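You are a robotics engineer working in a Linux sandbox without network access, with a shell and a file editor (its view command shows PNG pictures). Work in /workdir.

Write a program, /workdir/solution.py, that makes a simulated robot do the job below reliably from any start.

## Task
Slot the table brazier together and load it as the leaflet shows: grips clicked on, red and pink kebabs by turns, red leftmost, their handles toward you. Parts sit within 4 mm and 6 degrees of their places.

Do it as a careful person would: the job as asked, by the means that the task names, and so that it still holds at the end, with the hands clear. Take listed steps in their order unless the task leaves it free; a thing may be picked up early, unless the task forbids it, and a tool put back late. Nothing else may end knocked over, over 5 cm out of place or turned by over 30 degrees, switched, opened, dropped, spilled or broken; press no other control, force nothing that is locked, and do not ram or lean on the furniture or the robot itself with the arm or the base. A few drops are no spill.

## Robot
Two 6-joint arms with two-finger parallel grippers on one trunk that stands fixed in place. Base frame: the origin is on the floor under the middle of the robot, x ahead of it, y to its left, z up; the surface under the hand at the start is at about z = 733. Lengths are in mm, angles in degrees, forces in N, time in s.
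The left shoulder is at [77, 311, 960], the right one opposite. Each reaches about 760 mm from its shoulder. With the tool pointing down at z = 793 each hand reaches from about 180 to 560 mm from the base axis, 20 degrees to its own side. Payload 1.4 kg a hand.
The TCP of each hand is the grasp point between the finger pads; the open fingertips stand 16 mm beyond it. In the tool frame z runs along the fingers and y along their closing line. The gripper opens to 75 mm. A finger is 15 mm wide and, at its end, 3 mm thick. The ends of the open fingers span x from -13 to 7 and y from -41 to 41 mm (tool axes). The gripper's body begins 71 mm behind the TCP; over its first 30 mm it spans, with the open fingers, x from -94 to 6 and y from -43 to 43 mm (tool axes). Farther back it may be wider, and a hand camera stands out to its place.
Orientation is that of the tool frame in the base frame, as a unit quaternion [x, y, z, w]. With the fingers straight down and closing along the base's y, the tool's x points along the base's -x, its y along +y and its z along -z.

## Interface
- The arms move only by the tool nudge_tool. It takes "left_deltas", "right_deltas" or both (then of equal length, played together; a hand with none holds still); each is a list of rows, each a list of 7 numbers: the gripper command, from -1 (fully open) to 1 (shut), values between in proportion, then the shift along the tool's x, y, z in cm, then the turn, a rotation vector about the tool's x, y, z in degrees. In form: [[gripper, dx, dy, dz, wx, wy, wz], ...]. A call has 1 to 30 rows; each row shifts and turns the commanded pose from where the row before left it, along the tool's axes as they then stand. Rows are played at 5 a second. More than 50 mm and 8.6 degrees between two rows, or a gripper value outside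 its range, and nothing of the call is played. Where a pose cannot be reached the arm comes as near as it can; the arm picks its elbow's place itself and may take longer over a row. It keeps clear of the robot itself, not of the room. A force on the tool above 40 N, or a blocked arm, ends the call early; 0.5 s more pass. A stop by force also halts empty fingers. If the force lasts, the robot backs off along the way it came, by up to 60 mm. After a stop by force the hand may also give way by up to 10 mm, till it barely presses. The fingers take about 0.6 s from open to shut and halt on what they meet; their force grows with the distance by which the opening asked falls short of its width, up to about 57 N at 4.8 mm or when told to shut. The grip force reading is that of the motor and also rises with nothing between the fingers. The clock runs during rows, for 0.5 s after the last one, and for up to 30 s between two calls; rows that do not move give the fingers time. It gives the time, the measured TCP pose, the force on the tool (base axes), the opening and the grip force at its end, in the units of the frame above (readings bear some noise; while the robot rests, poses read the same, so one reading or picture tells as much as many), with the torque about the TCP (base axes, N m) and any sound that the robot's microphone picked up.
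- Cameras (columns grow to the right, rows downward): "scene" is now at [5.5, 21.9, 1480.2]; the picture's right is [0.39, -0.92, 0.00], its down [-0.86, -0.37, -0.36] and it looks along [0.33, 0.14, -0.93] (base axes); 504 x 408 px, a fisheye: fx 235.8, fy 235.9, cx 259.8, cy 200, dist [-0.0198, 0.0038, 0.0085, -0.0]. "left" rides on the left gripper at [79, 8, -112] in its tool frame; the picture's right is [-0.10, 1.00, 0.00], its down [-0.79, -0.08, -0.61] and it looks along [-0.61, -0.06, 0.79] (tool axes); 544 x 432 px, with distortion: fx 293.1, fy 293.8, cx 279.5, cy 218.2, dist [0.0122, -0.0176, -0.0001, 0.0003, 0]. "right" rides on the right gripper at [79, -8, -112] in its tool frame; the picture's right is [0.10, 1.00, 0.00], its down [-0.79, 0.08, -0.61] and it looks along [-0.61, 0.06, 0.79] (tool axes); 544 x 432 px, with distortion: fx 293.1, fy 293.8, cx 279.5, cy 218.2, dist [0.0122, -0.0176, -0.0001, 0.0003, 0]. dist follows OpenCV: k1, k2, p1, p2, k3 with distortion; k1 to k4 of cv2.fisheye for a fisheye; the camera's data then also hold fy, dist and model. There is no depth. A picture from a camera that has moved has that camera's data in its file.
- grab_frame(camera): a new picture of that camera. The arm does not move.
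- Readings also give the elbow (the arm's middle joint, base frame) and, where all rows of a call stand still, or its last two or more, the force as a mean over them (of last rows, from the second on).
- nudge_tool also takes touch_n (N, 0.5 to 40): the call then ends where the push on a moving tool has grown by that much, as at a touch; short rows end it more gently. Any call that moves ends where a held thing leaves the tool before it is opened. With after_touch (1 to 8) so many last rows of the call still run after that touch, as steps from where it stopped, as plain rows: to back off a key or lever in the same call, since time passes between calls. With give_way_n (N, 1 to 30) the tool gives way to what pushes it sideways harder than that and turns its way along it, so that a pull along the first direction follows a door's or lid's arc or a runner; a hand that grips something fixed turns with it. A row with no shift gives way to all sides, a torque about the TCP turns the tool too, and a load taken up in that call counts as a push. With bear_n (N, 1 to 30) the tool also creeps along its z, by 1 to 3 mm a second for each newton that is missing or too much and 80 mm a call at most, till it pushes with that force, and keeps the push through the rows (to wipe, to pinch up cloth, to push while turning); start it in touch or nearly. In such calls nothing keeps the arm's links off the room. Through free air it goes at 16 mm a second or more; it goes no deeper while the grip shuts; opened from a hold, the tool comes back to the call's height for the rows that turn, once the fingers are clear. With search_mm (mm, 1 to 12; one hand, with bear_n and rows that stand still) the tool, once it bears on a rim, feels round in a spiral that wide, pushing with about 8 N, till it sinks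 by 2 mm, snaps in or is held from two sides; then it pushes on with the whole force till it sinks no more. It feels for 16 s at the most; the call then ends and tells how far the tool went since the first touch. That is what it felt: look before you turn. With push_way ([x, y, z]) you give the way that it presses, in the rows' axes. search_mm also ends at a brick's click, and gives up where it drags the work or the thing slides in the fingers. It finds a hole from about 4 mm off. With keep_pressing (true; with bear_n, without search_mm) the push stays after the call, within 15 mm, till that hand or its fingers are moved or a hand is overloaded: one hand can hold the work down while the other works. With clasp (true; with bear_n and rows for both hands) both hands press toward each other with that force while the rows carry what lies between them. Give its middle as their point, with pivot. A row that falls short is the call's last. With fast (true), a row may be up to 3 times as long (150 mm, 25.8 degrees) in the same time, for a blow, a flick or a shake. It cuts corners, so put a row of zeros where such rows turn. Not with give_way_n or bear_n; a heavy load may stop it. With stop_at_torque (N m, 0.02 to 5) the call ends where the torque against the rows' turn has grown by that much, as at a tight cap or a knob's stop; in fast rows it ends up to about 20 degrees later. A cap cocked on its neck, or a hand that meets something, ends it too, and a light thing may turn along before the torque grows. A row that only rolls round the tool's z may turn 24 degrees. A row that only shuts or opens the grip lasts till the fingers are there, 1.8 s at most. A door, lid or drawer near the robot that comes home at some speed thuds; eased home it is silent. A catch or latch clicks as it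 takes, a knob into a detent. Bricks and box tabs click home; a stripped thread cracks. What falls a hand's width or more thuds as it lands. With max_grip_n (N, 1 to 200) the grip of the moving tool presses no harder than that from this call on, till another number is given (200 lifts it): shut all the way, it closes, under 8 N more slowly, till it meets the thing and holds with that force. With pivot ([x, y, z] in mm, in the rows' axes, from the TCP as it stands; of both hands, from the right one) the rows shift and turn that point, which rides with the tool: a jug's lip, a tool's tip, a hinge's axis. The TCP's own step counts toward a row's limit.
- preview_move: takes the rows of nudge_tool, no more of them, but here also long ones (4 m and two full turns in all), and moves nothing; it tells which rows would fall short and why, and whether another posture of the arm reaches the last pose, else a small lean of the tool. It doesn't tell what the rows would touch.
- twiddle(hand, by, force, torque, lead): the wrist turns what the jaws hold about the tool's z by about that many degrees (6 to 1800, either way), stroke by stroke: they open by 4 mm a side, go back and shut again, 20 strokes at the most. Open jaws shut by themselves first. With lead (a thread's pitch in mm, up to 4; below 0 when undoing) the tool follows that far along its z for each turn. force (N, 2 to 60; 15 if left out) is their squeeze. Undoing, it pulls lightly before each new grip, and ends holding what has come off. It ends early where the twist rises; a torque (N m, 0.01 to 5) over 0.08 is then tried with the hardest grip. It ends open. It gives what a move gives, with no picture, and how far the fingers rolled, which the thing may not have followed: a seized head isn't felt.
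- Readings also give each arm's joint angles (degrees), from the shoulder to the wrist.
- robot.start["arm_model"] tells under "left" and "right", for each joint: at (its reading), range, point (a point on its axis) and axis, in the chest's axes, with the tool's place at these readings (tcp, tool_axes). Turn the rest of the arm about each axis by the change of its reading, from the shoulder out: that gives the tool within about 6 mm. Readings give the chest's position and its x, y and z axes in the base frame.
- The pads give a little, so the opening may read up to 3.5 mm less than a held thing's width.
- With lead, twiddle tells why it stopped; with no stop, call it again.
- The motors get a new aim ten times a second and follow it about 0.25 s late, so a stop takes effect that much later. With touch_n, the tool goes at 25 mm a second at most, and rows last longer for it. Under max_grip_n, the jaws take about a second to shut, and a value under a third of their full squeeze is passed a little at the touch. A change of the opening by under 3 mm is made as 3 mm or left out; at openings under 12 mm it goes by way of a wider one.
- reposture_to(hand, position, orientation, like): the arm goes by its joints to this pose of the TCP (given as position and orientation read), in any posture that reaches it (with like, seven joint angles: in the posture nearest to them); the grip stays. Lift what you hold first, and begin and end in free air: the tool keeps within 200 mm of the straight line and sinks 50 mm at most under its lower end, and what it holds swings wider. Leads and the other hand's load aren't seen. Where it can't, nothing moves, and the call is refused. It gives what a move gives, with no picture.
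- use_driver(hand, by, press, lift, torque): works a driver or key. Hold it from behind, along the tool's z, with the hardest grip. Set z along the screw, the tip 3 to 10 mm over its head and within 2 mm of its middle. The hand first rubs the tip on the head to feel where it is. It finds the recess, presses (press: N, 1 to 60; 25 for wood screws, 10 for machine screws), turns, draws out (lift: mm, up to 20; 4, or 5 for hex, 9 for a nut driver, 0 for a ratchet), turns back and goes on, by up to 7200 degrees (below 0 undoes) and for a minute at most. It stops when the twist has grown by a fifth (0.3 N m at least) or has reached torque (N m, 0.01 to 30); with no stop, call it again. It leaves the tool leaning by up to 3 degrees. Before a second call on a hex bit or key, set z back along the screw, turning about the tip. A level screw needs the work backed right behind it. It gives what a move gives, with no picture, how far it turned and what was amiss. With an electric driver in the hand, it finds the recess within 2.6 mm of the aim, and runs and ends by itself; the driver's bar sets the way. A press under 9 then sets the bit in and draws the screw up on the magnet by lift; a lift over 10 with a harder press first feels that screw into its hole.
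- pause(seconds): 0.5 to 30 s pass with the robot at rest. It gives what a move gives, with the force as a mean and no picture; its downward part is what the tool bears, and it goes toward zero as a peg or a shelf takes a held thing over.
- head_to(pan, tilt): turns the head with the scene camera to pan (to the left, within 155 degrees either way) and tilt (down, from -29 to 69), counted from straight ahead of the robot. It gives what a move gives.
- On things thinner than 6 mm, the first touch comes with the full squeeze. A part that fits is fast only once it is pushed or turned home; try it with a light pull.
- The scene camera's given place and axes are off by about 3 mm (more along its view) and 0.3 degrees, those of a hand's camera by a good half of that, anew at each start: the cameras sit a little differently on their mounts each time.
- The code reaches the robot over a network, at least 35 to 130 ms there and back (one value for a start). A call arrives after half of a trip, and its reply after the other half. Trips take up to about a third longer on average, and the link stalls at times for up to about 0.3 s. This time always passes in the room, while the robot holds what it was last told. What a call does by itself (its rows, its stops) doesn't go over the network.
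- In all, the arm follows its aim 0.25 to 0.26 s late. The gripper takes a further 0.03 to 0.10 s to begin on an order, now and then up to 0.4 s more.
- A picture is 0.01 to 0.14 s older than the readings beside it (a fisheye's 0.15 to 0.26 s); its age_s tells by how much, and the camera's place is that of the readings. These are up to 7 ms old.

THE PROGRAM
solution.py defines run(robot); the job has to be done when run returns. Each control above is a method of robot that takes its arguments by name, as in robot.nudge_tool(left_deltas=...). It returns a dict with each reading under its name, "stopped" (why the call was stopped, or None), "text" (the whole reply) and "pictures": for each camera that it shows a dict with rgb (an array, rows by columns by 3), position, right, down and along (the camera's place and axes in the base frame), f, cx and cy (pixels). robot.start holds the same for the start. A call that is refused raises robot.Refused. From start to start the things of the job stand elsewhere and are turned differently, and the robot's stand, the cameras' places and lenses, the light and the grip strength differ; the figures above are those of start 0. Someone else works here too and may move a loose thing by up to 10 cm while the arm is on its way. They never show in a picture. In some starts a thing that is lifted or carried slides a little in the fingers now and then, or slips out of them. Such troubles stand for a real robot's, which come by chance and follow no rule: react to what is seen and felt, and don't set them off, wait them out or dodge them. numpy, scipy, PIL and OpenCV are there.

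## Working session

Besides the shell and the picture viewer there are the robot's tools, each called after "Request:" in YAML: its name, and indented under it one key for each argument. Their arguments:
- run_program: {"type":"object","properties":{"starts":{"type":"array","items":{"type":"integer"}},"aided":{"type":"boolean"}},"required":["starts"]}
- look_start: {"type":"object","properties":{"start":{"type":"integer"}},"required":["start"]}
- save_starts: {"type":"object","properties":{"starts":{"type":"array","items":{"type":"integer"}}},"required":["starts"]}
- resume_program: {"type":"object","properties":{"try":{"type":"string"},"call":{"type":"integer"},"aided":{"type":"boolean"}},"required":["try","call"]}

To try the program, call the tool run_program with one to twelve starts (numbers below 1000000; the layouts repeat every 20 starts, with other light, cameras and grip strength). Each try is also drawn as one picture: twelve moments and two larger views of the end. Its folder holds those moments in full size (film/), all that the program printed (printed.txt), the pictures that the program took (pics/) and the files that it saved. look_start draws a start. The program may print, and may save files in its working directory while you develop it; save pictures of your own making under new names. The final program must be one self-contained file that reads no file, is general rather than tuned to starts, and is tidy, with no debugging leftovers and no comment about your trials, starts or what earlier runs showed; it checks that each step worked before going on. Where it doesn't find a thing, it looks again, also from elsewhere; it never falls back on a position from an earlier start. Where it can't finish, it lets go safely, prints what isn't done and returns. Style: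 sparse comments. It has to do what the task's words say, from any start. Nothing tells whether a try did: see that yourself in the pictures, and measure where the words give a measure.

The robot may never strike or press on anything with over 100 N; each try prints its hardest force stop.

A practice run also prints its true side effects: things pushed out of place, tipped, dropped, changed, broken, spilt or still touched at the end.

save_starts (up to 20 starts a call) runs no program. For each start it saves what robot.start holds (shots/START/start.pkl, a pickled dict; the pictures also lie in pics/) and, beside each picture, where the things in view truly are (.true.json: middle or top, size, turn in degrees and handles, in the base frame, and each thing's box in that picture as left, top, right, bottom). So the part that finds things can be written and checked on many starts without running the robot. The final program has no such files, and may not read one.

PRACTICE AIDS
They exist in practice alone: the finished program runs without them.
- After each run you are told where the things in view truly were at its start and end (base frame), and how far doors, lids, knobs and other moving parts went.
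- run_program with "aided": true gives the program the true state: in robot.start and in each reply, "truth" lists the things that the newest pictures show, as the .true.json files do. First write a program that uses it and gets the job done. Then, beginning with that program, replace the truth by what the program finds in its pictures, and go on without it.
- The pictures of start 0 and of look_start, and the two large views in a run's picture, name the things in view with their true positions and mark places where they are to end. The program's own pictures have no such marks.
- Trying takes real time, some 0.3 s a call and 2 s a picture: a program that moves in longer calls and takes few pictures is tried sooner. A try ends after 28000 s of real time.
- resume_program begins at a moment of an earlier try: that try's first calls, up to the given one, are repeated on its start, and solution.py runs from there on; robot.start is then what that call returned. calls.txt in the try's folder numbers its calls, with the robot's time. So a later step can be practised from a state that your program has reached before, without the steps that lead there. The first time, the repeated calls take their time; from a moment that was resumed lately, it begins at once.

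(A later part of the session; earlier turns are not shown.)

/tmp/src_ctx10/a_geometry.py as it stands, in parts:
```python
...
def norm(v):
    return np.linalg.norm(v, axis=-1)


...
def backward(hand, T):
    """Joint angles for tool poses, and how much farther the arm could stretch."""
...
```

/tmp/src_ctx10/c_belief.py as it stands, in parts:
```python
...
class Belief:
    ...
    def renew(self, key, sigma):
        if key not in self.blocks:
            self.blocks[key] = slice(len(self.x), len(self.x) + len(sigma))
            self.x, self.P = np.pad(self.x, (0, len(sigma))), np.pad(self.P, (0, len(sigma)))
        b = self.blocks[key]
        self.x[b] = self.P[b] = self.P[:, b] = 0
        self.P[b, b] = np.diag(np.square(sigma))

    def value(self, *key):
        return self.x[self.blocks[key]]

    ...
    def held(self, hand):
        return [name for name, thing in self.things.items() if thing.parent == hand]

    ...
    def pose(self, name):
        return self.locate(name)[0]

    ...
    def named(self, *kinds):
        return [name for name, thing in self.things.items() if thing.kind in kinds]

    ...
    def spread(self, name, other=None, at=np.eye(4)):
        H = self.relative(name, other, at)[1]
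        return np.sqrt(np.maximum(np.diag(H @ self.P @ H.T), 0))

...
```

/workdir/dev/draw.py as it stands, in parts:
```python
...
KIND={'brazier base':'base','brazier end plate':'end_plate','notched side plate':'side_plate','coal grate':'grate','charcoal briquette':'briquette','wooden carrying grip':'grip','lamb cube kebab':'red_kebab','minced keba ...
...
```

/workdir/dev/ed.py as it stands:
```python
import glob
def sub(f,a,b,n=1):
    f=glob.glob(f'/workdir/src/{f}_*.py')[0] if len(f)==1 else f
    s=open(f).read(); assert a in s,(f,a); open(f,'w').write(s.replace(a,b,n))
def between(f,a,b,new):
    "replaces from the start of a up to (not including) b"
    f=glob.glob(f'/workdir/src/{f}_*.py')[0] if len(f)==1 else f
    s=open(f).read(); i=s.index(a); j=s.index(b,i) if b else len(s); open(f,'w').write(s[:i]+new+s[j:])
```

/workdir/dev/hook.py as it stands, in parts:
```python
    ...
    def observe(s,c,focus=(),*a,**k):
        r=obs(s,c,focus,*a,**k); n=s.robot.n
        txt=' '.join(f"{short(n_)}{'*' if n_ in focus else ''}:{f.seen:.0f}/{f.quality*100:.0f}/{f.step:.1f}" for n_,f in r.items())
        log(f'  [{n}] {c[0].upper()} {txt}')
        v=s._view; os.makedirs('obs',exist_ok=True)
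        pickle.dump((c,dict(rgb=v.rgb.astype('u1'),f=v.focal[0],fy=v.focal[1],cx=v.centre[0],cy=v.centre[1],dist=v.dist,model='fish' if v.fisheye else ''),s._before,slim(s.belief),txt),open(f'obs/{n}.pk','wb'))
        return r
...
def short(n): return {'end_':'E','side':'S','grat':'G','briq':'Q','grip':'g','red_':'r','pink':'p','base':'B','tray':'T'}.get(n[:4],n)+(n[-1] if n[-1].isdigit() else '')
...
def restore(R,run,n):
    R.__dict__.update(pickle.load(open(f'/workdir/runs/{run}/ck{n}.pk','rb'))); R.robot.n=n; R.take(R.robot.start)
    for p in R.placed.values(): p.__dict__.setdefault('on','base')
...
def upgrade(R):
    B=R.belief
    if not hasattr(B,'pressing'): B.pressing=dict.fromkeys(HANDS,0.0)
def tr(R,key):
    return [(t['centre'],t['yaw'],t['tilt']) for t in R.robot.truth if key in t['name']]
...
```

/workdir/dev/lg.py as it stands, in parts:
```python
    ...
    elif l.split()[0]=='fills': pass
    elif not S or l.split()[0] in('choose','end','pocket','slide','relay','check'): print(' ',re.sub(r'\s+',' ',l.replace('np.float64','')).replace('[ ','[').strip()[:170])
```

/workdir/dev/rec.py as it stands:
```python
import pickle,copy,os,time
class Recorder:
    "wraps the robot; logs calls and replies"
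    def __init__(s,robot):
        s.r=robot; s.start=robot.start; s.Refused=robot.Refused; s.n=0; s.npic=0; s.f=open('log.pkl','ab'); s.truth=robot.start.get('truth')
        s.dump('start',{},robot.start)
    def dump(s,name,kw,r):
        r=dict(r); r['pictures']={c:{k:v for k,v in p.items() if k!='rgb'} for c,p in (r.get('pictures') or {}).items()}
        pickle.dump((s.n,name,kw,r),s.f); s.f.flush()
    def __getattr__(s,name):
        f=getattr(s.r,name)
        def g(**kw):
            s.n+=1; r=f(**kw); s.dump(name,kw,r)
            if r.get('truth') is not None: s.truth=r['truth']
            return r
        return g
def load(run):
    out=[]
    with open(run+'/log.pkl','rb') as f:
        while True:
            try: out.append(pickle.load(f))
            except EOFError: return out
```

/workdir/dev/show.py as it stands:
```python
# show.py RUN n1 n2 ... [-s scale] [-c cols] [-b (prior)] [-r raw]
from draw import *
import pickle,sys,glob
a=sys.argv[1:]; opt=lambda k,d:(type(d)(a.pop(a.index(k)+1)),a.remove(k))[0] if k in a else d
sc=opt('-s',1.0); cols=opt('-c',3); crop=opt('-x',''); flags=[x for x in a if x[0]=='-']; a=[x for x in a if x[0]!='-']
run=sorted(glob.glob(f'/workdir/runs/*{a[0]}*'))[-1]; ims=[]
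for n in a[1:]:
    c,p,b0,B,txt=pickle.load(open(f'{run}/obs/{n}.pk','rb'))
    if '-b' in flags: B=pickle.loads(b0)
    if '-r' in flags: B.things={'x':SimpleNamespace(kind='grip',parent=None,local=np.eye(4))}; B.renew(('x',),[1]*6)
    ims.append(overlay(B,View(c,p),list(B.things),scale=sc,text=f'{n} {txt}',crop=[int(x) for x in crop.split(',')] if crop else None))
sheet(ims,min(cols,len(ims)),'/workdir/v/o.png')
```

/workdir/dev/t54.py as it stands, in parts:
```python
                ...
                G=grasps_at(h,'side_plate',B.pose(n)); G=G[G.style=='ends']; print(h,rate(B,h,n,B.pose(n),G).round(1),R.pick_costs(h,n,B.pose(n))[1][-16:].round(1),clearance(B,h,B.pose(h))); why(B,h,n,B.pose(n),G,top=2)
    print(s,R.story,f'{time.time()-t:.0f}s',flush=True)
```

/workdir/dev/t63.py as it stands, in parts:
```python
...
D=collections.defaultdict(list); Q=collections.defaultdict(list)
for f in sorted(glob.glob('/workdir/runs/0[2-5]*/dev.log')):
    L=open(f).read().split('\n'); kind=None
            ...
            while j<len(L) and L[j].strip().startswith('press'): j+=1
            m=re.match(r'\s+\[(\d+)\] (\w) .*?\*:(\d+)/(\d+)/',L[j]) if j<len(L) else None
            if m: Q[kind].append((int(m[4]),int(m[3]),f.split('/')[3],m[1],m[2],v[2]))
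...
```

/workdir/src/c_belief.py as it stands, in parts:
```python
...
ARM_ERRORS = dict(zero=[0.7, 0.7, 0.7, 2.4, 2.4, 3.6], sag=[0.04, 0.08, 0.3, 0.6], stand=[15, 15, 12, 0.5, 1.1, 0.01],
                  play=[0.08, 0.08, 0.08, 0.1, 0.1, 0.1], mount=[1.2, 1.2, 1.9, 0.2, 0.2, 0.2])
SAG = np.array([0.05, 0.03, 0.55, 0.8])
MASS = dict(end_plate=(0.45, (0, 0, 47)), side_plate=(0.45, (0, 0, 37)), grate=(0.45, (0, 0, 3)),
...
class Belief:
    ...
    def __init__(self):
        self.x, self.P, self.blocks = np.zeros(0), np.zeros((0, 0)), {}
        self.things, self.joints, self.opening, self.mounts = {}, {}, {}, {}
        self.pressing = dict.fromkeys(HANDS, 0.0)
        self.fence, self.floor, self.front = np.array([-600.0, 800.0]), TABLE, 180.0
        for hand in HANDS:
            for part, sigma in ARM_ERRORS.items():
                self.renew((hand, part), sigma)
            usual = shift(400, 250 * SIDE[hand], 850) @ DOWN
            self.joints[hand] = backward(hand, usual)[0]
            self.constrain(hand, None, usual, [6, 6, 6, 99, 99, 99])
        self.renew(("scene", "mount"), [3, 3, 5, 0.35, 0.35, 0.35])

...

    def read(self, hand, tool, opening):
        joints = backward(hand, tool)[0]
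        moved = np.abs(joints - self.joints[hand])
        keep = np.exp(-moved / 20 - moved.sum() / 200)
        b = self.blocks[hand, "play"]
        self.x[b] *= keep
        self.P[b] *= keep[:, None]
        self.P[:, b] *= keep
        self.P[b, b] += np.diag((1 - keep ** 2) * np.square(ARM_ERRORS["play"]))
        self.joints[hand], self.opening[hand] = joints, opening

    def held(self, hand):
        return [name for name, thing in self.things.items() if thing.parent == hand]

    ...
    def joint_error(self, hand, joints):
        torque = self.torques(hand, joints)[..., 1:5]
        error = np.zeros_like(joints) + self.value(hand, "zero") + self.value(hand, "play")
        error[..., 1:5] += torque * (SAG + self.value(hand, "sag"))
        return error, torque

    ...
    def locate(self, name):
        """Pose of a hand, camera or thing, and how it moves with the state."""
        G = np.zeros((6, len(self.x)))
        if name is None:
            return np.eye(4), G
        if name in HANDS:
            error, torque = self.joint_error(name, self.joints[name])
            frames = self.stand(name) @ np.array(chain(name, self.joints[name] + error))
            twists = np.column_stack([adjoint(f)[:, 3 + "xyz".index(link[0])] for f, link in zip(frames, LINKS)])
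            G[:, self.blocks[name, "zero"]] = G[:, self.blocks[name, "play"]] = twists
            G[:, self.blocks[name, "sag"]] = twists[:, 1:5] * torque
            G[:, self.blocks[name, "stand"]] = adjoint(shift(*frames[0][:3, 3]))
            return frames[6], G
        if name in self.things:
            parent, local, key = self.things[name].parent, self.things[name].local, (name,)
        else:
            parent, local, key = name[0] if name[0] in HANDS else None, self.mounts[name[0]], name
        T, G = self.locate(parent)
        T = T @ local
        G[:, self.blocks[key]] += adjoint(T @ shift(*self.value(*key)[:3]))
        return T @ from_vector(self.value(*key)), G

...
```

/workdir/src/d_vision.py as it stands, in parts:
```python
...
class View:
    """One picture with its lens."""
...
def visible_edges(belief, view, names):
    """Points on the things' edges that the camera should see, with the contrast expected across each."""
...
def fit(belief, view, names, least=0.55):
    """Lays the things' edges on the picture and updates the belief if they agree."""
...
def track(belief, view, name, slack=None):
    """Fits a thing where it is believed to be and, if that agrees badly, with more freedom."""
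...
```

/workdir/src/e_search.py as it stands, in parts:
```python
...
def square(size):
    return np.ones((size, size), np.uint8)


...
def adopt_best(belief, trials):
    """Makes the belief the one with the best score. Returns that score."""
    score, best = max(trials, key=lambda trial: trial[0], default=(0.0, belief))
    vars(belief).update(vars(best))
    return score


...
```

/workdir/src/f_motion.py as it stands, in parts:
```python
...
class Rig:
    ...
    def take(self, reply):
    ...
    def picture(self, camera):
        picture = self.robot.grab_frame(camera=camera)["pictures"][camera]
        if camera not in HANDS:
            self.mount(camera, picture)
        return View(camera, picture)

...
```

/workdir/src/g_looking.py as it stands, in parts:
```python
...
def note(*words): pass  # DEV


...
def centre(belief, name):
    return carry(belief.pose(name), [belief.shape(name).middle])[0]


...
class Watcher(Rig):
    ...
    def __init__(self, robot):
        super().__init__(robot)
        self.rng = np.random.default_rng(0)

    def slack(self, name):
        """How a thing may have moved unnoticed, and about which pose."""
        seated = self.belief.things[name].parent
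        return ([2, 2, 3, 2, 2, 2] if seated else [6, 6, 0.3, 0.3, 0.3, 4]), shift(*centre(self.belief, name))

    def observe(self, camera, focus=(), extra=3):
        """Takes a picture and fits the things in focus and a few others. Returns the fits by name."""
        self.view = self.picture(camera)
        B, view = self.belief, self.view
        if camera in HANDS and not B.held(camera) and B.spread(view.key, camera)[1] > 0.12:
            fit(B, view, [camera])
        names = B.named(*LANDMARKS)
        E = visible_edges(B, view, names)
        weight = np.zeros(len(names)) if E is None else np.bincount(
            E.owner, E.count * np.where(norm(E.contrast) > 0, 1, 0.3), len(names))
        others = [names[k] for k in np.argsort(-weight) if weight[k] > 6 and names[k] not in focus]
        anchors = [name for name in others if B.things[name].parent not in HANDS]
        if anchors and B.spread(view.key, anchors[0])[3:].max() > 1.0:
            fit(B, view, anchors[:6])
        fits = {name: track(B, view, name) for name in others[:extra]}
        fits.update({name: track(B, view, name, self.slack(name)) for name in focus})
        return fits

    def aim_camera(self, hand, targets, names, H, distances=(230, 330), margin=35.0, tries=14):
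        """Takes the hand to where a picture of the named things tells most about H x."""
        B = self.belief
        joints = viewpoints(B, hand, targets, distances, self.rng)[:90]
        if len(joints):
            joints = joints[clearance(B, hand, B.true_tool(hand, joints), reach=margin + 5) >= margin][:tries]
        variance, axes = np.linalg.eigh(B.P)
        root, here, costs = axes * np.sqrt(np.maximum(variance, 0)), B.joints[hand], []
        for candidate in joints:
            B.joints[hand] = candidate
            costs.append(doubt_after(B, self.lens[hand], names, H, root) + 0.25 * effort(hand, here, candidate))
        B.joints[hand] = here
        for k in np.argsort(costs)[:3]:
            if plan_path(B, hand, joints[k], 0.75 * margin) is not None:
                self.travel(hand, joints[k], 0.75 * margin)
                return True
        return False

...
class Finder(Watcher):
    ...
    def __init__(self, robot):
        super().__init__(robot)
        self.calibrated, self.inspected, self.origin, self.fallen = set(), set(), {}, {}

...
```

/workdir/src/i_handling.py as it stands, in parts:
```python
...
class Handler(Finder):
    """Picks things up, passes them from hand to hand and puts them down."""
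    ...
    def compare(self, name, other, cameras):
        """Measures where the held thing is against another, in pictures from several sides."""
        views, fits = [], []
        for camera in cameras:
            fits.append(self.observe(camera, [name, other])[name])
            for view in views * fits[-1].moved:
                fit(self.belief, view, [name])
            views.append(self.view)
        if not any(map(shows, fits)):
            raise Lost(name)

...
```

```bash
cd /workdir/dev; python3 - <<'EOF'
from ed import *
sub('c','''play=[0.08, 0.08, 0.08, 0.1, 0.1, 0.1], mount=[1.2, 1.2, 1.9, 0.2, 0.2, 0.2])
''','''play=[0.08, 0.08, 0.08, 0.1, 0.1, 0.1], mount=[1.2, 1.2, 1.9, 0.2, 0.2, 0.2], quirk=[0.01] * 6)
QUIRK_SIZE, QUIRK_WIDTH = np.array([0.9, 0.5, 0.5, 0.6, 0.6, 0.5]), np.array([22, 22, 22, 60, 60, 60])
''')
sub('c','''        self.pressing = dict.fromkeys(HANDS, 0.0)
''','''        self.pressing, self.quirky = dict.fromkeys(HANDS, 0.0), dict.fromkeys(HANDS, np.zeros(6))
''')
between('c','    def read(self','    def held(','''    def fade(self, key, keep, sigma):
        b = self.blocks[key]
        self.x[b] *= keep
        self.P[b] *= keep[:, None]
        self.P[:, b] *= keep
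        self.P[b, b] += np.diag(np.square(sigma))

    def read(self, hand, tool, opening):
        joints = backward(hand, tool)[0]
        moved = np.abs(joints - self.joints[hand])
        keep = np.exp(-moved / 20 - moved.sum() / 200)
        self.fade((hand, "play"), keep, np.sqrt(1 - keep ** 2) * ARM_ERRORS["play"])
        self.joints[hand], self.opening[hand] = joints, opening

    def quirk_share(self, hand, joints):
        return np.exp(-norm((joints - self.quirky[hand]) / QUIRK_WIDTH) ** 2)[..., None]

    def doubt_arm(self, hand):
        """Allows for an error of the arm that holds only near its present posture."""
        self.fade((hand, "quirk"), self.quirk_share(hand, self.joints[hand]), QUIRK_SIZE)
        self.quirky[hand] = self.joints[hand]

''')
sub('c','''        error = np.zeros_like(joints) + self.value(hand, "zero") + self.value(hand, "play")
''','''        error = self.quirk_share(hand, joints) * self.value(hand, "quirk")
        error += self.value(hand, "zero") + self.value(hand, "play")
''')
sub('c','''            G[:, self.blocks[name, "sag"]]''','''            G[:, self.blocks[name, "quirk"]] = twists * self.quirk_share(name, self.joints[name])
            G[:, self.blocks[name, "sag"]]''')
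between('g','        anchors = [name for name in others','    def aim_camera','''        fits, plain, before = {}, {}, copy.deepcopy(B)
        agreement = self.explain(others, focus, extra, plain)
        arms = {camera, *(B.things[name].parent for name in focus)} & set(HANDS)
        return fits

''')
between('g','        fits, plain, before','    def aim_camera','''        before = copy.deepcopy(B)
        fits, agreement = self.explain(others, focus, extra)
        arms = {camera, *(B.things[name].parent for name in focus)} & self.calibrated
        if agreement < 0.72 and arms:
            trials = [(max(agreement + 0.08, 0.72), copy.deepcopy(B))]
            vars(B).update(vars(before))
            for hand in arms:
                B.doubt_arm(hand)
            refits, better = self.explain(others, focus, extra)
            note("doubt", arms, round(agreement, 2), round(better, 2), better > trials[0][0], *[B.value(h, "quirk") for h in arms])  # DEV
            if adopt_best(B, trials + [(better, B)]) == better:
                return refits
        return fits

    def explain(self, others, focus, extra):
        """Returns the fits by name, and how well those agree that tell where the camera is."""
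        B, view = self.belief, self.view
        anchors = [name for name in others if B.things[name].parent not in HANDS]
        if anchors and B.spread(view.key, anchors[0])[3:].max() > 1.0:
            fit(B, view, anchors[:6])
        fits = {name: track(B, view, name) for name in others[:extra]}
        fits.update({name: track(B, view, name, self.slack(name)) for name in focus})
        telling = [(f.quality, f.seen) for name, f in fits.items() if B.things[name].parent != view.camera]
        quality, seen = np.array(telling + [(0.75, 5)]).T
        return fits, quality @ seen / seen.sum()

''')
sub('g','''        self.rng = np.random.default_rng(0)
''','''        self.rng, self.calibrated = np.random.default_rng(0), set()
''')
sub('g','''self.calibrated, self.inspected, self.origin, self.fallen = set(), set(), {}, {}''','''self.inspected, self.origin, self.fallen = set(), {}, {}''')
sub('/workdir/dev/hook.py','''    if not hasattr(B,'pressing'): B.pressing=dict.fromkeys(HANDS,0.0)
''','''    up(B)
def up(B):
    if not hasattr(B,'pressing'): B.pressing=dict.fromkeys(HANDS,0.0)
    if not hasattr(B,'quirky'):
        B.quirky=dict.fromkeys(HANDS,np.zeros(6))
        for h in HANDS: B.renew((h,'quirk'),[.01]*6)
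    return B
''')
sub('/workdir/dev/hook.py','''R.robot.n=n; R.take(R.robot.start)''','''R.robot.n=n; up(R.belief); R.take(R.robot.start)''')
sub('/workdir/dev/show.py','''    if '-b' in flags: B=pickle.loads(b0)
''','''    if '-b' in flags: B=pickle.loads(b0)
    from hook import up; up(B)
''')
EOF
cat > t64.py <<'EOF'
# replays logged observations whose agreement was low, with the arm in doubt
from hook import *
from j_job import *
import glob,re,g_looking
from rec import load
g_looking.note=lambda *a:OUT.append(a)
def replay(run,n,truth):
    c,p,b0,B1,txt=pickle.load(open(f'{run}/obs/{n}.pk','rb')); B=up(pickle.loads(b0)); up(B1)
    R=Handler.__new__(Handler); R.belief=B; R.calibrated=set(HANDS); R.picture=lambda _:View(c,p)
    R.grasp={h:SimpleNamespace(style='flat') for h in HANDS}
    focus=[m for s in re.findall(r'(\w+)\*',txt) for m in B.things if short(m)==s]
    T0={h:B.pose(h) for h in HANDS}; t=time.time()
    r=R.observe(c,focus); new=' '.join(f"{short(m)}:{f.seen:.0f}/{f.quality*100:.0f}" for m,f in r.items())
    def e(B):
        o={}
        for m in focus+['base']:
            ts=[np.array(t['centre'],float) for t in truth if KIND.get(t['name'])==B.things[m].kind] if m in B.things else []
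            if ts: d=centre(B,m); o[short(m)]=(d-min(ts,key=lambda t:norm(t-d))).round().astype(int).tolist()
        return o
    if OUT and OUT[-1][4]: print(run[-12:],n,c[0],txt,'->',new,'|',*OUT[-1][1:],[(B.pose(h)-T0[h])[:3,3] for h in OUT[-1][1]],'\n      old',e(B1),'new',e(B),f'{time.time()-t:.0f}s',flush=True)
    return bool(OUT),bool(OUT and OUT[-1][4])
tot=np.zeros(3,int)
for run in sorted(sum([glob.glob(f'/workdir/runs/{a}*') for a in sys.argv[1:]],[])):
    if not os.path.exists(run+'/dev.log'): continue
    L={n:r for n,_,_,r in load(run)}
    for l in open(run+'/dev.log'):
        m=re.match(r'\s+\[(\d+)\] (\w) (.*)',l)
        if not m or int(m[1])<32: continue
        f=np.array([(int(q),int(s)) for s,q in re.findall(r':(\d+)/(\d+)/',m[3])]+[(75,5)]); tot[0]+=1
        if f[:,0]@f[:,1]/f[:,1].sum()<76:
            OUT=[]; tot[1:]+=replay(run,int(m[1]),L[int(m[1])].get('truth') or [])
print(tot)
EOF
export OMP_NUM_THREADS=1 OPENBLAS_NUM_THREADS=1; (timeout 560 python3 t64.py 052 035_start36 044_start57 > ../v/a.txt 2>&1 & timeout 560 python3 t64.py 046 > ../v/b.txt 2>&1; wait); cat ../v/a.txt ../v/b.txt | cut -c1-330
```

```text
/035_start36 122 l G:53/71/5.3 S1:39/25/1.0 S2:36/6/0.5 B:9/42/0.4 -> G:73/81 S1:40/85 S2:37/95 | {'left'} 0.43 0.85 True [-0.5 -0.1  0.9  0.3  0.2 -0.1] [array([-3. , -3.6, -3.1])] 
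      old {'B': [-1, 1, 3]} new {'B': [-1, 1, 3]} 0s
/035_start36 124 l S2:65/52/4.3 S1:47/14/0.8 G:7/25/0.2 -> S2:66/83 S1:51/87 G:10/0 | {'left'} 0.37 0.78 True [-0.2 -0.4  0.9  0.5  0.  -0.1] [array([-4.7, -1.1, -0.3])] 
      old {'B': [-1, 1, 3]} new {'B': [-1, 1, 3]} 0s
/035_start36 447 r S1:72/68/2.1 r1:21/55/1.8 E2:20/87/2.7 p2*:18/89/0.9 B*:0/0/0.0 -> S1:74/76 r1:21/84 E2:20/77 p2:19/89 B:0/0 | {'right'} 0.68 0.77 True [-0.2 -0.1  0.5 -0.3  0.  -0.1] [array([ 0.9, -1.6, -1.3])] 
      old {'p2': [6, 2, -1], 'B': [-1, 1, 3]} new {'p2': [7, 2, -2], 'B': [-1, 1, 3]} 0s
/035_start36 554 l S1:62/76/2.7 g1:18/73/1.5 p3:21/53/1.1 p2*:21/79/0.5 B*:0/0/0.0 -> S1:63/92 g1:18/89 p3:21/98 p2:21/86 B:0/0 | {'left'} 0.69 0.92 True [-0.3 -0.1 -0.1  0.1  0.  -0. ] [array([-0.6, -2. ,  1.1])] 
      old {'p2': [0, 2, 0], 'B': [-1, 1, 3]} new {'p2': [0, 1, 1], 'B': [-1, 1, 3]} 0s
/044_start57 168 l G:23/47/2.4 S1:59/70/5.6 Q1:12/58/1.1 S2*:37/95/0.4 B*:10/86/0.5 -> G:23/45 S1:62/85 Q1:12/100 S2:38/95 B:10/79 | {'left'} 0.65 0.77 True [ 0.   0.7 -0.2 -0.6 -0.4  0.1] [array([ 2.1, -1.3, -4.2])] 
      old {'S2': [-3, 4, 7], 'B': [3, 2, 2]} new {'S2': [-3, 3, 1], 'B': [-1, 1, 2]} 1s
/044_start57 172 l S1:64/69/2.9 G:15/56/0.3 Q1:9/57/1.7 S2*:38/87/0.5 B*:10/82/0.5 -> S1:65/85 G:15/55 Q1:9/100 S2:38/87 B:9/92 | {'left'} 0.68 0.82 True [-0.2  0.9  0.1 -0.3  0.1 -0.3] [array([-1. , -1.4, -9.4])] 
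      old {'S2': [-1, 4, 5], 'B': [3, 2, 2]} new {'S2': [-3, 3, -4], 'B': [-2, 5, 2]} 1s
/044_start57 230 r E1:14/89/0.8 S2:27/41/0.6 S1:24/84/0.5 Q1*:7/65/0.4 -> E1:15/91 S2:27/72 S1:23/81 Q1:5/84 | {'right'} 0.67 0.8 True [ 0.4  0.1  0.2 -0.5 -0.8 -0.2] [array([-0.7,  0.9, -0.5])] 
      old {'Q1': [-1, 0, 0], 'B': [0, 1, 2]} new {'Q1': [-2, 1, 0], 'B': [0, 1, 2]} 0s
/044_start57 314 r g1:15/85/1.7 S1:34/45/0.8 g2*:19/87/0.5 -> g1:15/89 S1:37/81 g2:19/87 | {'right'} 0.66 0.84 True [-0.1 -0.   0.1  0.  -0.2  0.1] [array([ 0.7, -1.4, -0.4])] 
      old {'g2': [-1, 3, 0], 'B': [0, 1, 2]} new {'g2': [0, 2, 0], 'B': [0, 1, 2]} 0s
/044_start57 411 r S1:57/77/1.7 S2:50/44/1.2 r1*:22/88/1.8 -> S1:56/85 S2:49/63 r1:22/84 | {'right'} 0.67 0.76 True [ 0.4 -0.6  0.5 -0.1 -1.3  0.2] [array([-1.6, -0.7,  0.8])] 
      old {'r1': [0, 1, 1], 'B': [0, 1, 2]} new {'r1': [0, 1, 1], 'B': [0, 1, 2]} 0s
052_start102 143 l G:130/70/1.9 B:9/76/1.5 S2*:39/79/1.0 -> G:132/81 B:8/80 S2:39/82 | {'left'} 0.71 0.81 True [ 0.3  0.4 -0.3  0.1  0.2  0.1] [array([ 0.9,  2.2, -1. ])] 
      old {'S2': [-1, -2, 0], 'B': [-2, 1, 2]} new {'S2': [-1, -1, -1], 'B': [-2, 1, 2]} 0s
052_start105 64 r Q1:23/39/1.4 S2:24/67/0.8 B*:14/86/0.9 -> Q1:23/85 S2:25/88 B:14/85 | {'right'} 0.62 0.85 True [ 0.1 -0.1 -0.1  0.2  0.3 -0.1] [array([-1. ,  1.3,  1. ])] 
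      old {'B': [-2, 0, 2]} new {'B': [-3, 2, 3]} 0s
052_start105 190 l S1:60/66/1.2 Q1:16/28/0.4 Q2:15/14/1.0 S2*:37/89/0.4 B*:8/76/2.5 -> S1:55/76 Q1:15/76 Q2:15/95 S2:37/89 B:8/55 | {'left'} 0.54 0.77 True [ 1.3 -0.4 -0.6 -0.4  0.4 -0.2] [array([10. , 11. ,  6.6])] 
      old {'S2': [-17, -6, 1], 'B': [-15, -5, 2]} new {'S2': [-6, 5, 8], 'B': [-3, 3, 2]} 1s
052_start105 219 l S1:63/64/1.6 Q1:14/26/0.6 Q2:15/10/0.2 S2*:37/91/0.3 B*:8/88/2.4 -> S1:61/81 Q1:10/93 Q2:10/75 S2:37/91 B:8/81 | {'left'} 0.53 0.82 True [ 1.1  0.5 -0.5 -0.8 -0.4  0.2] [array([ 8.6,  7.7, -0.2])] 
      old {'S2': [-16, -4, 1], 'B': [-15, -2, 2]} new {'S2': [-7, 3, 1], 'B': [-3, 2, 3]} 1s
052_start105 246 l S1:64/66/1.7 Q2:14/15/0.3 Q1:13/30/0.5 S2*:37/85/0.4 B*:8/88/2.4 -> S1:64/81 Q2:10/76 Q1:7/50 S2:37/85 B:8/82 | {'left'} 0.56 0.78 True [ 1.2  0.3 -0.2 -0.9  0.2  0. ] [array([ 9.3,  9.6, -1.4])] 
      old {'S2': [-16, -6, 4], 'B': [-14, -3, 2]} new {'S2': [-6, 4, 3], 'B': [-2, 4, 2]} 1s
052_start105 275 l S1:60/70/2.3 Q1:17/24/0.5 Q2:17/11/1.1 S2*:37/90/0.3 B*:8/94/2.4 -> S1:59/81 Q1:16/68 Q2:14/91 S2:37/90 B:7/66 | {'left'} 0.55 0.79 True [ 1.5 -0.3 -0.6 -0.5  0.1 -0.1] [array([11.1, 12. ,  5.8])] 
      old {'S2': [-17, -5, 5], 'B': [-15, -4, 2]} new {'S2': [-5, 7, 10], 'B': [-3, 3, 3]} 1s
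052_start105 279 l S1:63/86/3.6 Q2:13/13/0.5 Q1:14/37/0.6 S2*:37/85/0.3 B*:9/94/0.4 -> S1:64/87 Q2:12/84 Q1:14/32 S2:37/86 B:8/91 | {'left'} 0.7 0.79 True [-0.1  0.1  0.1  0.1  0.2  1.4] [array([-2.1,  0.2, -2.2])] 
      old {'S2': [-13, -3, 4], 'B': [-13, -4, 2]} new {'S2': [-15, -3, 2], 'B': [-13, 0, 2]} 1s
052_start105 280 r E1:30/61/3.8 T:10/82/2.1 r1:10/70/1.0 S2*:45/56/2.1 B*:10/97/1.5 -> E1:28/43 T:10/100 r1:10/70 S2:45/85 B:10/99 | {'right', 'left'} 0.66 0.75 True [ 0.1 -0.5 -0.1  0.5  0.1  0. ] [ 0.9  0.  -0.2 -0.3  0.3 -0.1] [array([-2. ,  0.5,  3.1]), array([6.3, 6.6, 1.1])] 
      old {'S2': [-13, -2, 5], 'B': [-4, 3, 2]} new {'S2': [-7, 4, 5], 'B': [-3, 5, 2]} 1s
052_start105 288 l S1:64/59/4.2 Q1:11/48/0.6 Q2:13/7/0.1 S2*:36/93/0.3 B*:9/85/0.5 -> S1:64/86 Q1:11/60 Q2:12/93 S2:36/94 B:8/87 | {'left'} 0.54 0.84 True [ 0.4  0.3 -0.5 -0.5  0.8 -0.3] [array([ 6.3,  4.4, -1. ])] 
      old {'S2': [-12, -1, 5], 'B': [-10, 3, 3]} new {'S2': [-6, 3, 5], 'B': [-6, 4, 2]} 1s
052_start105 341 l G:59/76/0.7 E2:39/50/2.6 S1:44/57/1.4 Q2*:30/96/0.8 B*:3/1/0.0 -> G:48/92 E2:41/97 S1:45/88 Q2:30/96 B:3/50 | {'left'} 0.62 0.91 True [ 1.1  0.2 -0.4 -0.1 -0.1  0.1] [array([5.9, 6.7, 0.4])] 
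      old {'Q2': [-11, -5, 1], 'B': [-4, 2, 3]} new {'Q2': [-5, 3, 1], 'B': [-4, 2, 3]} 1s
052_start105 593 l g2:16/75/1.4 S1:29/40/0.6 p2:12/48/1.5 p1*:20/93/2.7 B*:3/64/0.2 -> g2:16/70 S1:29/68 p2:12/72 p1:20/94 B:3/100 | {'right', 'left'} 0.63 0.77 True [ 0.3 -0.3 -0.   0.4  0.1 -0.1] [-0.6 -0.2 -0.1  0.4  0.6 -0.1] [array([-2.7,  1.3,  2.4]), array([-1.3, -1.7,  0.6])] 
      old {'p1': [-2, 2, 1], 'B': [-2, 3, 2]} new {'p1': [-4, 4, 1], 'B': [-2, 3, 2]} 0s
052_start107 77 l T:12/62/0.4 r3:14/58/0.7 r1:10/49/0.7 B*:11/85/0.3 -> T:12/74 r3:15/89 r1:10/93 B:12/86 | {'left'} 0.65 0.84 True [ 0.2 -0.1 -0.1  0.2  0.1 -0.1] [array([1.1, 1.4, 1.3])] 
      old {'B': [2, 0, 3]} new {'B': [3, 1, 3]} 0s
052_start107 294 l g2:10/56/0.9 B:13/99/0.9 S1:26/56/1.3 -> g2:10/61 B:13/84 S1:26/78 | {'left'} 0.67 0.76 True [-0.1  0.1  0.1 -0.2  0.5 -0.2] [array([ 0.7,  0.1, -0.6])] 
      old {'B': [4, 0, 2]} new {'B': [4, 0, 2]} 0s
052_start107 399 l G:50/74/2.2 S2:46/67/1.9 T:9/72/0.8 g1*:10/91/0.4 E1*:23/71/0.5 -> G:48/87 S2:46/72 T:9/82 g1:11/91 E1:22/78 | {'left'} 0.71 0.79 True [-0.4  0.1 -0.2  0.1  0.5  0.2] [array([-1.1, -1.8,  0.4])] 
      old {'g1': [5, 1, 1], 'E1': [4, 1, 0], 'B': [4, 0, 2]} new {'g1': [4, 0, 0], 'E1': [4, 1, 0], 'B': [4, 0, 2]} 1s
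052_start109 396 l G:98/69/1.8 S2:48/67/2.8 Q1:21/86/2.1 g1*:13/94/0.5 E1*:16/91/2.7 -> G:98/83 S2:48/67 Q1:21/85 g1:13/94 E1:17/91 | {'left'} 0.72 0.8 True [ 0.3 -0.1  0.2 -0.2 -0.1  0.1] [array([ 0.7,  1.7, -0.3])] 
      old {'g1': [4, -4, 0], 'E1': [4, -4, 0], 'B': [4, -3, 2]} new {'g1': [4, -3, 0], 'E1': [4, -4, 0], 'B': [4, -3, 2]} 1s
[759  50  24]
/046_start45 156 l E2:29/23/1.7 S1:38/70/0.7 g1:11/37/0.3 S2*:46/91/0.5 B*:6/7/0.2 -> E2:25/81 S1:40/71 g1:9/65 S2:46/90 B:6/95 | {'left'} 0.46 0.75 True [ 1.9  0.7 -0.4 -0.7 -0.3 -0.6] [array([11.4, 13.8, -3.6])] 
      old {'S2': [-15, -11, 3], 'B': [0, -1, 2]} new {'S2': [-4, 3, 0], 'B': [0, -1, 2]} 1s
/046_start45 289 l E1:41/72/4.6 G:50/87/1.5 Q1:18/12/0.1 Q2*:29/98/0.6 B*:6/14/0.2 -> E1:42/96 G:47/93 Q1:18/95 Q2:29/98 B:7/54 | {'left'} 0.67 0.91 True [ 0.8  0.3 -0.6  0.1  0.   0.1] [array([4.9, 4.9, 0.5])] 
      old {'Q2': [-5, -2, -2], 'B': [0, -1, 2]} new {'Q2': [0, 0, 0], 'B': [0, -1, 2]} 0s
/046_start45 393 l G:97/80/0.8 S2:48/64/2.0 S1:31/41/0.4 g1*:10/96/0.4 E1*:16/96/2.1 -> G:97/86 S2:49/71 S1:29/90 g1:14/97 E1:17/99 | {'left'} 0.71 0.84 True [ 0.1  0.1 -0.2  0.2  0.1 -0.2] [array([0.7, 0.5, 0.4])] 
      old {} new {} 0s
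/046_start54 685 r S1:46/78/0.7 B:14/62/0.5 S2:29/46/1.3 Q1*:23/97/0.3 -> S1:46/81 B:14/100 S2:30/58 Q1:23/97 | {'right'} 0.65 0.77 True [ 0.1  0.1 -0.1  0.  -0.   0.1] [array([-0.6,  0.8, -0.3])] 
      old {'Q1': [2, 3, 1], 'B': [0, 5, 2]} new {'Q1': [1, 4, 1], 'B': [0, 5, 2]} 0s
/046_start54 716 l r2:18/68/0.8 r3:17/76/0.5 p3:16/51/0.7 Q1*:24/89/1.4 -> r2:18/76 r3:17/89 p3:16/61 Q1:24/89 | {'left'} 0.66 0.76 True [ 0.3  0.3 -0.5  0.4 -0.   0.2] [array([ 2.2,  0.3, -0.1])] 
      old {'Q1': [1, 3, 0], 'B': [0, 5, 2]} new {'Q1': [3, 3, 1], 'B': [0, 5, 2]} 0s
/046_start54 802 r S1:53/80/1.3 S2:30/53/0.5 Q1*:23/96/0.3 -> S1:53/84 S2:29/68 Q1:23/96 | {'right'} 0.71 0.79 True [ 0.2  0.1  0.1 -0.1 -0.5  0.5] [array([-0.4, -0.2, -0.4])] 
      old {'Q1': [1, 5, 0], 'B': [1, 5, 2]} new {'Q1': [0, 5, 0], 'B': [1, 5, 2]} 0s
/046_start66 68 l E2:35/71/2.0 E1*:38/53/1.3 -> E2:36/75 E1:37/70 | {'left'} 0.62 0.72 True [-0.   0.1  0.3  0.4 -0.5 -0.5] [array([-3.5, -1.3, -3. ])] 
      old {'E1': [2, 1, -1], 'B': [1, 0, 2]} new {'E1': [-3, -2, -1], 'B': [1, 0, 2]} 0s
/046_start66 156 l G:88/56/2.0 S1:44/72/1.9 Q1:12/54/0.6 E2*:36/91/2.7 -> G:89/68 S1:45/75 Q1:12/100 E2:33/99 | {'left'} 0.61 0.73 True [-0.   0.1  0.1 -0.2  0.7  0. ] [array([ 0.3,  1.7, -0.4])] 
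      old {'E2': [2, -1, -2], 'B': [1, 0, 2]} new {'E2': [2, 0, -2], 'B': [1, 0, 2]} 1s
/046_start66 301 l G:48/68/0.5 E2:19/38/1.7 S1:44/71/2.3 B:13/76/0.6 -> G:47/70 E2:19/88 S1:44/89 | {'left'} 0.65 0.81 True [-0.1 -0.1  0.3 -0.1 -0.2  0.2] [array([-1.1, -0.9, -0.5])] 
      old {'B': [1, 0, 2]} new {'B': [1, 0, 2]} 0s
/046_start73 368 r S2:48/72/1.2 G:26/47/0.4 T:7/78/0.6 g1*:10/79/0.8 -> S2:48/78 G:26/94 T:7/78 g1:10/97 | {'right', 'left'} 0.66 0.84 True [-0.  -0.1 -0.   0.1  0.3 -0.1] [-0.2 -0.2  0.   0.2 -0.1  0. ] [array([-0.7,  0.1,  0.2]), array([-1.9, -1.2,  1.1])] 
      old {'g1': [1, 6, -1], 'B': [1, 5, 3]} new {'g1': [-1, 5, 0], 'B': [1, 5, 3]} 0s
[1074   46   10]
```

```bash
cd /workdir/dev; python3 - <<'EOF'
from ed import *
between('g','    def observe(','    def aim_camera','''    def explain(self, view, focus=(), extra=3):
        """Fits the things in focus and a few others. Returns the fits by name, and how well they agree."""
        B, names = self.belief, self.belief.named(*LANDMARKS)
        E = visible_edges(B, view, names)
        weight = np.zeros(len(names)) if E is None else np.bincount(
            E.owner, E.count * np.where(norm(E.contrast) > 0, 1, 0.3), len(names))
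        others = [names[k] for k in np.argsort(-weight) if weight[k] > 6 and names[k] not in focus]
        anchors = [name for name in others if B.things[name].parent not in HANDS]
        if anchors and B.spread(view.key, anchors[0])[3:].max() > 1.0:
            fit(B, view, anchors[:6])
        fits = {name: track(B, view, name) for name in others[:extra]}
        fits.update({name: track(B, view, name, self.slack(name)) for name in focus})
        telling = [(f.quality, f.seen) for name, f in fits.items() if B.things[name].parent != view.camera]
        quality, seen = np.array(telling + [(0.75, 5)]).T
        return fits, quality @ seen / seen.sum()

    def observe(self, camera, focus=(), extra=3):
        """Takes a picture and explains it, if need be by an error of the arms. Returns the fits by name."""
        self.view = self.picture(camera)
        B, view = self.belief, self.view
        if camera in HANDS and not B.held(camera) and B.spread(view.key, camera)[1] > 0.12:
            fit(B, view, [camera])
        before = copy.deepcopy(B)
        fits, agreement = self.explain(view, focus, extra)
        arms = {camera, *(B.things[name].parent for name in focus)} & self.calibrated
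        for size in (0.25, 1.0) * bool(arms):
            if agreement < 0.72:
                best = copy.deepcopy(vars(B))
                vars(B).update(copy.deepcopy(vars(before)))
                for hand in arms:
                    B.doubt_arm(hand, size)
                refits, better = self.explain(view, focus, extra)
                note("doubt", arms, round(agreement, 2), round(better, 2), better > max(agreement + 0.08, 0.7), size, *[B.value(h, "quirk") for h in arms])  # DEV
                if better > max(agreement + 0.08, 0.7):
                    fits, agreement = refits, better
                    for found in fits.values():
                        found.moved = True
                else:
                    vars(B).update(best)
        return fits

''')
sub('c','def doubt_arm(self, hand):','def doubt_arm(self, hand, size):')
sub('c','self.joints[hand]), QUIRK_SIZE)','self.joints[hand]), size * QUIRK_SIZE)')
sub('i','''                fit(self.belief, view, [name])
''','''                fit(self.belief, view, [name])
                self.explain(view)
''')
sub('/workdir/dev/t64.py',"if OUT and OUT[-1][4]: print(","if any(o[4] for o in OUT): print(")
sub('/workdir/dev/t64.py',"*OUT[-1][1:],","*[o[1:6] for o in OUT],")
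EOF
export OMP_NUM_THREADS=1 OPENBLAS_NUM_THREADS=1; (timeout 560 python3 t64.py 052 035_start36 044_start57 > ../v/a.txt 2>&1 & timeout 560 python3 t64.py 046 > ../v/b.txt 2>&1; wait); cat ../v/a.txt ../v/b.txt | sed 's/np.float64//g;s/np.//g;s/^.*-> //' | cut -c1-230
```

```text
G:55/77 S1:39/86 S2:36/94 | ({'left'}, (0.43), (0.84), True_, 0.25) [array([-3. , -1.6, -2.5])] 
      old {'B': [-1, 1, 3]} new {'B': [-1, 1, 3]} 0s
S2:66/83 S1:51/87 G:10/0 | ({'left'}, (0.37), (0.47), False_, 0.25) ({'left'}, (0.37), (0.78), True_, 1.0) [array([-4.7, -1.1, -0.3])] 
      old {'B': [-1, 1, 3]} new {'B': [-1, 1, 3]} 0s
S1:74/75 r1:21/87 E2:20/78 p2:19/89 B:0/0 | ({'right'}, (0.68), (0.78), True_, 0.25) [array([ 1. , -1.5, -1.4])] 
      old {'p2': [6, 2, -1], 'B': [-1, 1, 3]} new {'p2': [7, 2, -2], 'B': [-1, 1, 3]} 0s
S1:64/93 g1:18/88 p3:21/98 p2:21/86 B:0/0 | ({'left'}, (0.69), (0.92), True_, 0.25) [array([-0.6, -1.9,  1. ])] 
      old {'p2': [0, 2, 0], 'B': [-1, 1, 3]} new {'p2': [0, 1, 1], 'B': [-1, 1, 3]} 0s
G:23/45 S1:62/85 Q1:12/100 S2:38/95 B:10/79 | ({'left'}, (0.65), (0.71), False_, 0.25) ({'left'}, (0.65), (0.77), True_, 1.0) [array([ 2.1, -1.3, -4.2])] 
      old {'S2': [-3, 4, 7], 'B': [3, 2, 2]} new {'S2': [-3, 3, 1], 'B': [-1, 1, 2]} 1s
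S1:65/85 G:15/55 Q1:9/100 S2:38/87 B:9/92 | ({'left'}, (0.68), (0.74), False_, 0.25) ({'left'}, (0.68), (0.82), True_, 1.0) [array([-1. , -1.4, -9.4])] 
      old {'S2': [-1, 4, 5], 'B': [3, 2, 2]} new {'S2': [-3, 3, -4], 'B': [-2, 5, 2]} 1s
E1:15/91 S2:27/72 S1:23/81 Q1:5/84 | ({'right'}, (0.67), (0.71), False_, 0.25) ({'right'}, (0.67), (0.8), True_, 1.0) [array([-0.7,  0.9, -0.5])] 
      old {'Q1': [-1, 0, 0], 'B': [0, 1, 2]} new {'Q1': [-2, 1, 0], 'B': [0, 1, 2]} 0s
g1:15/90 S1:38/83 g2:19/87 | ({'right'}, (0.66), (0.85), True_, 0.25) [array([ 0.8, -1.5, -0.4])] 
      old {'g2': [-1, 3, 0], 'B': [0, 1, 2]} new {'g2': [0, 3, 0], 'B': [0, 1, 2]} 0s
S1:56/85 S2:49/63 r1:22/84 | ({'right'}, (0.67), (0.71), False_, 0.25) ({'right'}, (0.67), (0.76), True_, 1.0) [array([-1.6, -0.7,  0.8])] 
      old {'r1': [0, 1, 1], 'B': [0, 1, 2]} new {'r1': [0, 1, 1], 'B': [0, 1, 2]} 1s
G:134/80 B:8/82 S2:39/79 | ({'left'}, (0.71), (0.8), True_, 0.25) [array([ 0.7,  2.1, -0.5])] 
      old {'S2': [-1, -2, 0], 'B': [-2, 1, 2]} new {'S2': [-1, -1, 0], 'B': [-2, 1, 2]} 0s
Q1:23/85 S2:25/86 B:15/86 | ({'right'}, (0.62), (0.85), True_, 0.25) [array([-1.1,  1.3,  1. ])] 
      old {'B': [-2, 0, 2]} new {'B': [-3, 2, 3]} 0s
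E1:40/73 | ({'left'}, (0.65), (0.73), True_, 0.25) [array([-1.1,  1.6, -3.1])] 
      old {'E1': [-8, -5, -1], 'B': [-3, 2, 2]} new {'E1': [-10, -5, -1], 'B': [-3, 2, 2]} 0s
S1:55/76 Q1:15/76 Q2:15/95 S2:37/89 B:8/55 | ({'left'}, (0.54), (0.55), False_, 0.25) ({'left'}, (0.54), (0.77), True_, 1.0) [array([10. , 11. ,  6.6])] 
      old {'S2': [-17, -6, 1], 'B': [-15, -5, 2]} new {'S2': [-6, 5, 8], 'B': [-3, 3, 2]} 1s
S1:61/81 Q1:10/93 Q2:10/75 S2:37/91 B:8/81 | ({'left'}, (0.53), (0.55), False_, 0.25) ({'left'}, (0.53), (0.82), True_, 1.0) [array([ 8.6,  7.7, -0.2])] 
      old {'S2': [-16, -4, 1], 'B': [-15, -2, 2]} new {'S2': [-7, 3, 1], 'B': [-3, 2, 3]} 1s
S1:64/81 Q2:10/76 Q1:7/50 S2:37/85 B:8/82 | ({'left'}, (0.56), (0.57), False_, 0.25) ({'left'}, (0.56), (0.78), True_, 1.0) [array([ 9.3,  9.6, -1.4])] 
      old {'S2': [-16, -6, 4], 'B': [-14, -3, 2]} new {'S2': [-6, 4, 3], 'B': [-2, 4, 2]} 1s
S1:59/81 Q1:16/68 Q2:14/91 S2:37/90 B:7/66 | ({'left'}, (0.55), (0.55), False_, 0.25) ({'left'}, (0.55), (0.79), True_, 1.0) [array([11.1, 12. ,  5.8])] 
      old {'S2': [-17, -5, 5], 'B': [-15, -4, 2]} new {'S2': [-5, 7, 10], 'B': [-3, 3, 3]} 1s
S1:64/87 Q2:12/84 Q1:14/32 S2:37/86 B:8/91 | ({'left'}, (0.7), (0.76), False_, 0.25) ({'left'}, (0.7), (0.79), True_, 1.0) [array([-2.1,  0.2, -2.2])] 
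      old {'S2': [-13, -3, 4], 'B': [-13, -4, 2]} new {'S2': [-15, -3, 2], 'B': [-13, 0, 2]} 1s
E1:30/65 T:10/80 r1:10/70 S2:45/84 B:10/97 | ({'left', 'right'}, (0.66), (0.78), True_, 0.25) [array([5.6, 7.4, 0.8]), array([-0.8, -0.3, -0.2])] 
      old {'S2': [-13, -2, 5], 'B': [-4, 3, 2]} new {'S2': [-7, 2, 2], 'B': [-5, 2, 2]} 1s
S1:64/86 Q1:11/60 Q2:12/93 S2:36/94 B:8/87 | ({'left'}, (0.54), (0.6), False_, 0.25) ({'left'}, (0.54), (0.84), True_, 1.0) [array([ 6.3,  4.4, -1. ])] 
      old {'S2': [-12, -1, 5], 'B': [-10, 3, 3]} new {'S2': [-6, 3, 5], 'B': [-6, 4, 2]} 1s
G:48/92 E2:41/97 S1:45/88 Q2:30/96 B:3/50 | ({'left'}, (0.62), (0.69), False_, 0.25) ({'left'}, (0.62), (0.91), True_, 1.0) [array([5.9, 6.7, 0.4])] 
      old {'Q2': [-11, -5, 1], 'B': [-4, 2, 3]} new {'Q2': [-5, 3, 1], 'B': [-4, 2, 3]} 1s
g2:16/73 S1:29/67 p2:12/56 p1:20/90 B:3/100 | ({'left', 'right'}, (0.63), (0.74), True_, 0.25) [array([-0.7, -1.2,  0.1]), array([-0.9, -0.2,  0.4])] 
      old {'p1': [-2, 2, 1], 'B': [-2, 3, 2]} new {'p1': [-3, 2, 1], 'B': [-2, 2, 2]} 0s
T:12/74 r3:15/86 r1:10/91 B:11/86 | ({'left'}, (0.65), (0.83), True_, 0.25) [array([1.3, 1.2, 0.6])] 
      old {'B': [2, 0, 3]} new {'B': [3, 1, 3]} 0s
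g2:10/67 B:13/99 S1:26/71 | ({'left'}, (0.67), (0.77), True_, 0.25) [array([0.8, 0.4, 0.3])] 
      old {'B': [4, 0, 2]} new {'B': [4, 0, 2]} 0s
G:48/87 S2:46/72 T:9/82 g1:11/91 E1:22/78 | ({'left'}, (0.71), (0.74), False_, 0.25) ({'left'}, (0.71), (0.79), True_, 1.0) [array([-1.1, -1.8,  0.4])] 
      old {'g1': [5, 1, 1], 'E1': [4, 1, 0], 'B': [4, 0, 2]} new {'g1': [4, 0, 0], 'E1': [4, 1, 0], 'B': [4, 0, 2]} 1s
G:98/83 S2:48/67 Q1:21/85 g1:13/94 E1:17/91 | ({'left'}, (0.72), (0.77), False_, 0.25) ({'left'}, (0.72), (0.8), True_, 1.0) [array([ 0.7,  1.7, -0.3])] 
      old {'g1': [4, -4, 0], 'E1': [4, -4, 0], 'B': [4, -3, 2]} new {'g1': [4, -3, 0], 'E1': [4, -4, 0], 'B': [4, -3, 2]} 1s
[759  50  25]
E2:25/81 S1:40/71 g1:9/65 S2:46/90 B:6/95 | ({'left'}, (0.46), (0.55), False_, 0.25) ({'left'}, (0.46), (0.75), True_, 1.0) [array([11.4, 13.8, -3.6])] 
      old {'S2': [-15, -11, 3], 'B': [0, -1, 2]} new {'S2': [-4, 3, 0], 'B': [0, -1, 2]} 1s
E2:26/76 S1:39/66 g1:7/76 S2:47/81 B:6/58 | ({'left'}, (0.55), (0.59), False_, 0.25) ({'left'}, (0.55), (0.7), True_, 1.0) [array([ 8.4, 11.5, -1.3])] 
      old {'S2': [-12, -7, 2], 'B': [0, -1, 2]} new {'S2': [-4, 4, 1], 'B': [0, -1, 2]} 1s
E2:26/74 S1:39/71 g1:7/38 S2:46/81 B:6/80 | ({'left'}, (0.57), (0.58), False_, 0.25) ({'left'}, (0.57), (0.7), True_, 1.0) [array([ 8.3,  9.4, -2.2])] 
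      old {'S2': [-11, -6, 3], 'B': [0, -1, 2]} new {'S2': [-3, 3, 1], 'B': [0, -1, 2]} 1s
E1:42/96 G:49/93 Q1:18/96 Q2:29/98 B:6/63 | ({'left'}, (0.67), (0.92), True_, 0.25) [array([4.5, 4.9, 0.6])] 
      old {'Q2': [-5, -2, -2], 'B': [0, -1, 2]} new {'Q2': [0, 0, 1], 'B': [0, -1, 2]} 0s
G:97/88 S2:49/73 S1:27/88 g1:13/97 E1:17/100 | ({'left'}, (0.71), (0.85), True_, 0.25) [array([0.8, 0.6, 0.2])] 
      old {} new {} 0s
S1:46/81 B:14/100 S2:30/57 Q1:23/97 | ({'right'}, (0.65), (0.76), True_, 0.25) [array([-0.7,  0.6, -0.2])] 
      old {'Q1': [2, 3, 1], 'B': [0, 5, 2]} new {'Q1': [1, 4, 1], 'B': [0, 5, 2]} 0s
r2:18/81 r3:17/90 p3:16/53 Q1:24/89 | ({'left'}, (0.66), (0.75), True_, 0.25) [array([ 1.2,  1.2, -0. ])] 
      old {'Q1': [1, 3, 0], 'B': [0, 5, 2]} new {'Q1': [2, 4, 1], 'B': [0, 5, 2]} 0s
S1:53/84 S2:29/68 Q1:23/96 | ({'right'}, (0.71), (0.74), False_, 0.25) ({'right'}, (0.71), (0.79), True_, 1.0) [array([-0.4, -0.2, -0.4])] 
      old {'Q1': [1, 5, 0], 'B': [1, 5, 2]} new {'Q1': [0, 5, 0], 'B': [1, 5, 2]} 0s
E2:36/75 E1:37/70 | ({'left'}, (0.62), (0.64), False_, 0.25) ({'left'}, (0.62), (0.72), True_, 1.0) [array([-3.5, -1.3, -3. ])] 
      old {'E1': [2, 1, -1], 'B': [1, 0, 2]} new {'E1': [-3, -2, -1], 'B': [1, 0, 2]} 1s
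G:89/68 S1:45/77 Q1:12/100 E2:36/92 | ({'left'}, (0.61), (0.74), True_, 0.25) [array([ 0. ,  2.4, -0.8])] 
      old {'E2': [2, -1, -2], 'B': [1, 0, 2]} new {'E2': [2, 0, -2], 'B': [1, 0, 2]} 0s
G:46/71 E2:19/89 S1:44/90 | ({'left'}, (0.65), (0.82), True_, 0.25) [array([-0.8, -1.3, -0.1])] 
      old {'B': [1, 0, 2]} new {'B': [1, 0, 2]} 0s
S2:48/81 G:26/94 T:7/78 g1:10/97 | ({'right', 'left'}, (0.66), (0.86), True_, 0.25) [array([-0.8,  0.6, -0.2]), array([-0.4, -0.5,  0.6])] 
      old {'g1': [1, 6, -1], 'B': [1, 5, 3]} new {'g1': [0, 5, 0], 'B': [1, 5, 3]} 0s
[1074   46   12]
```

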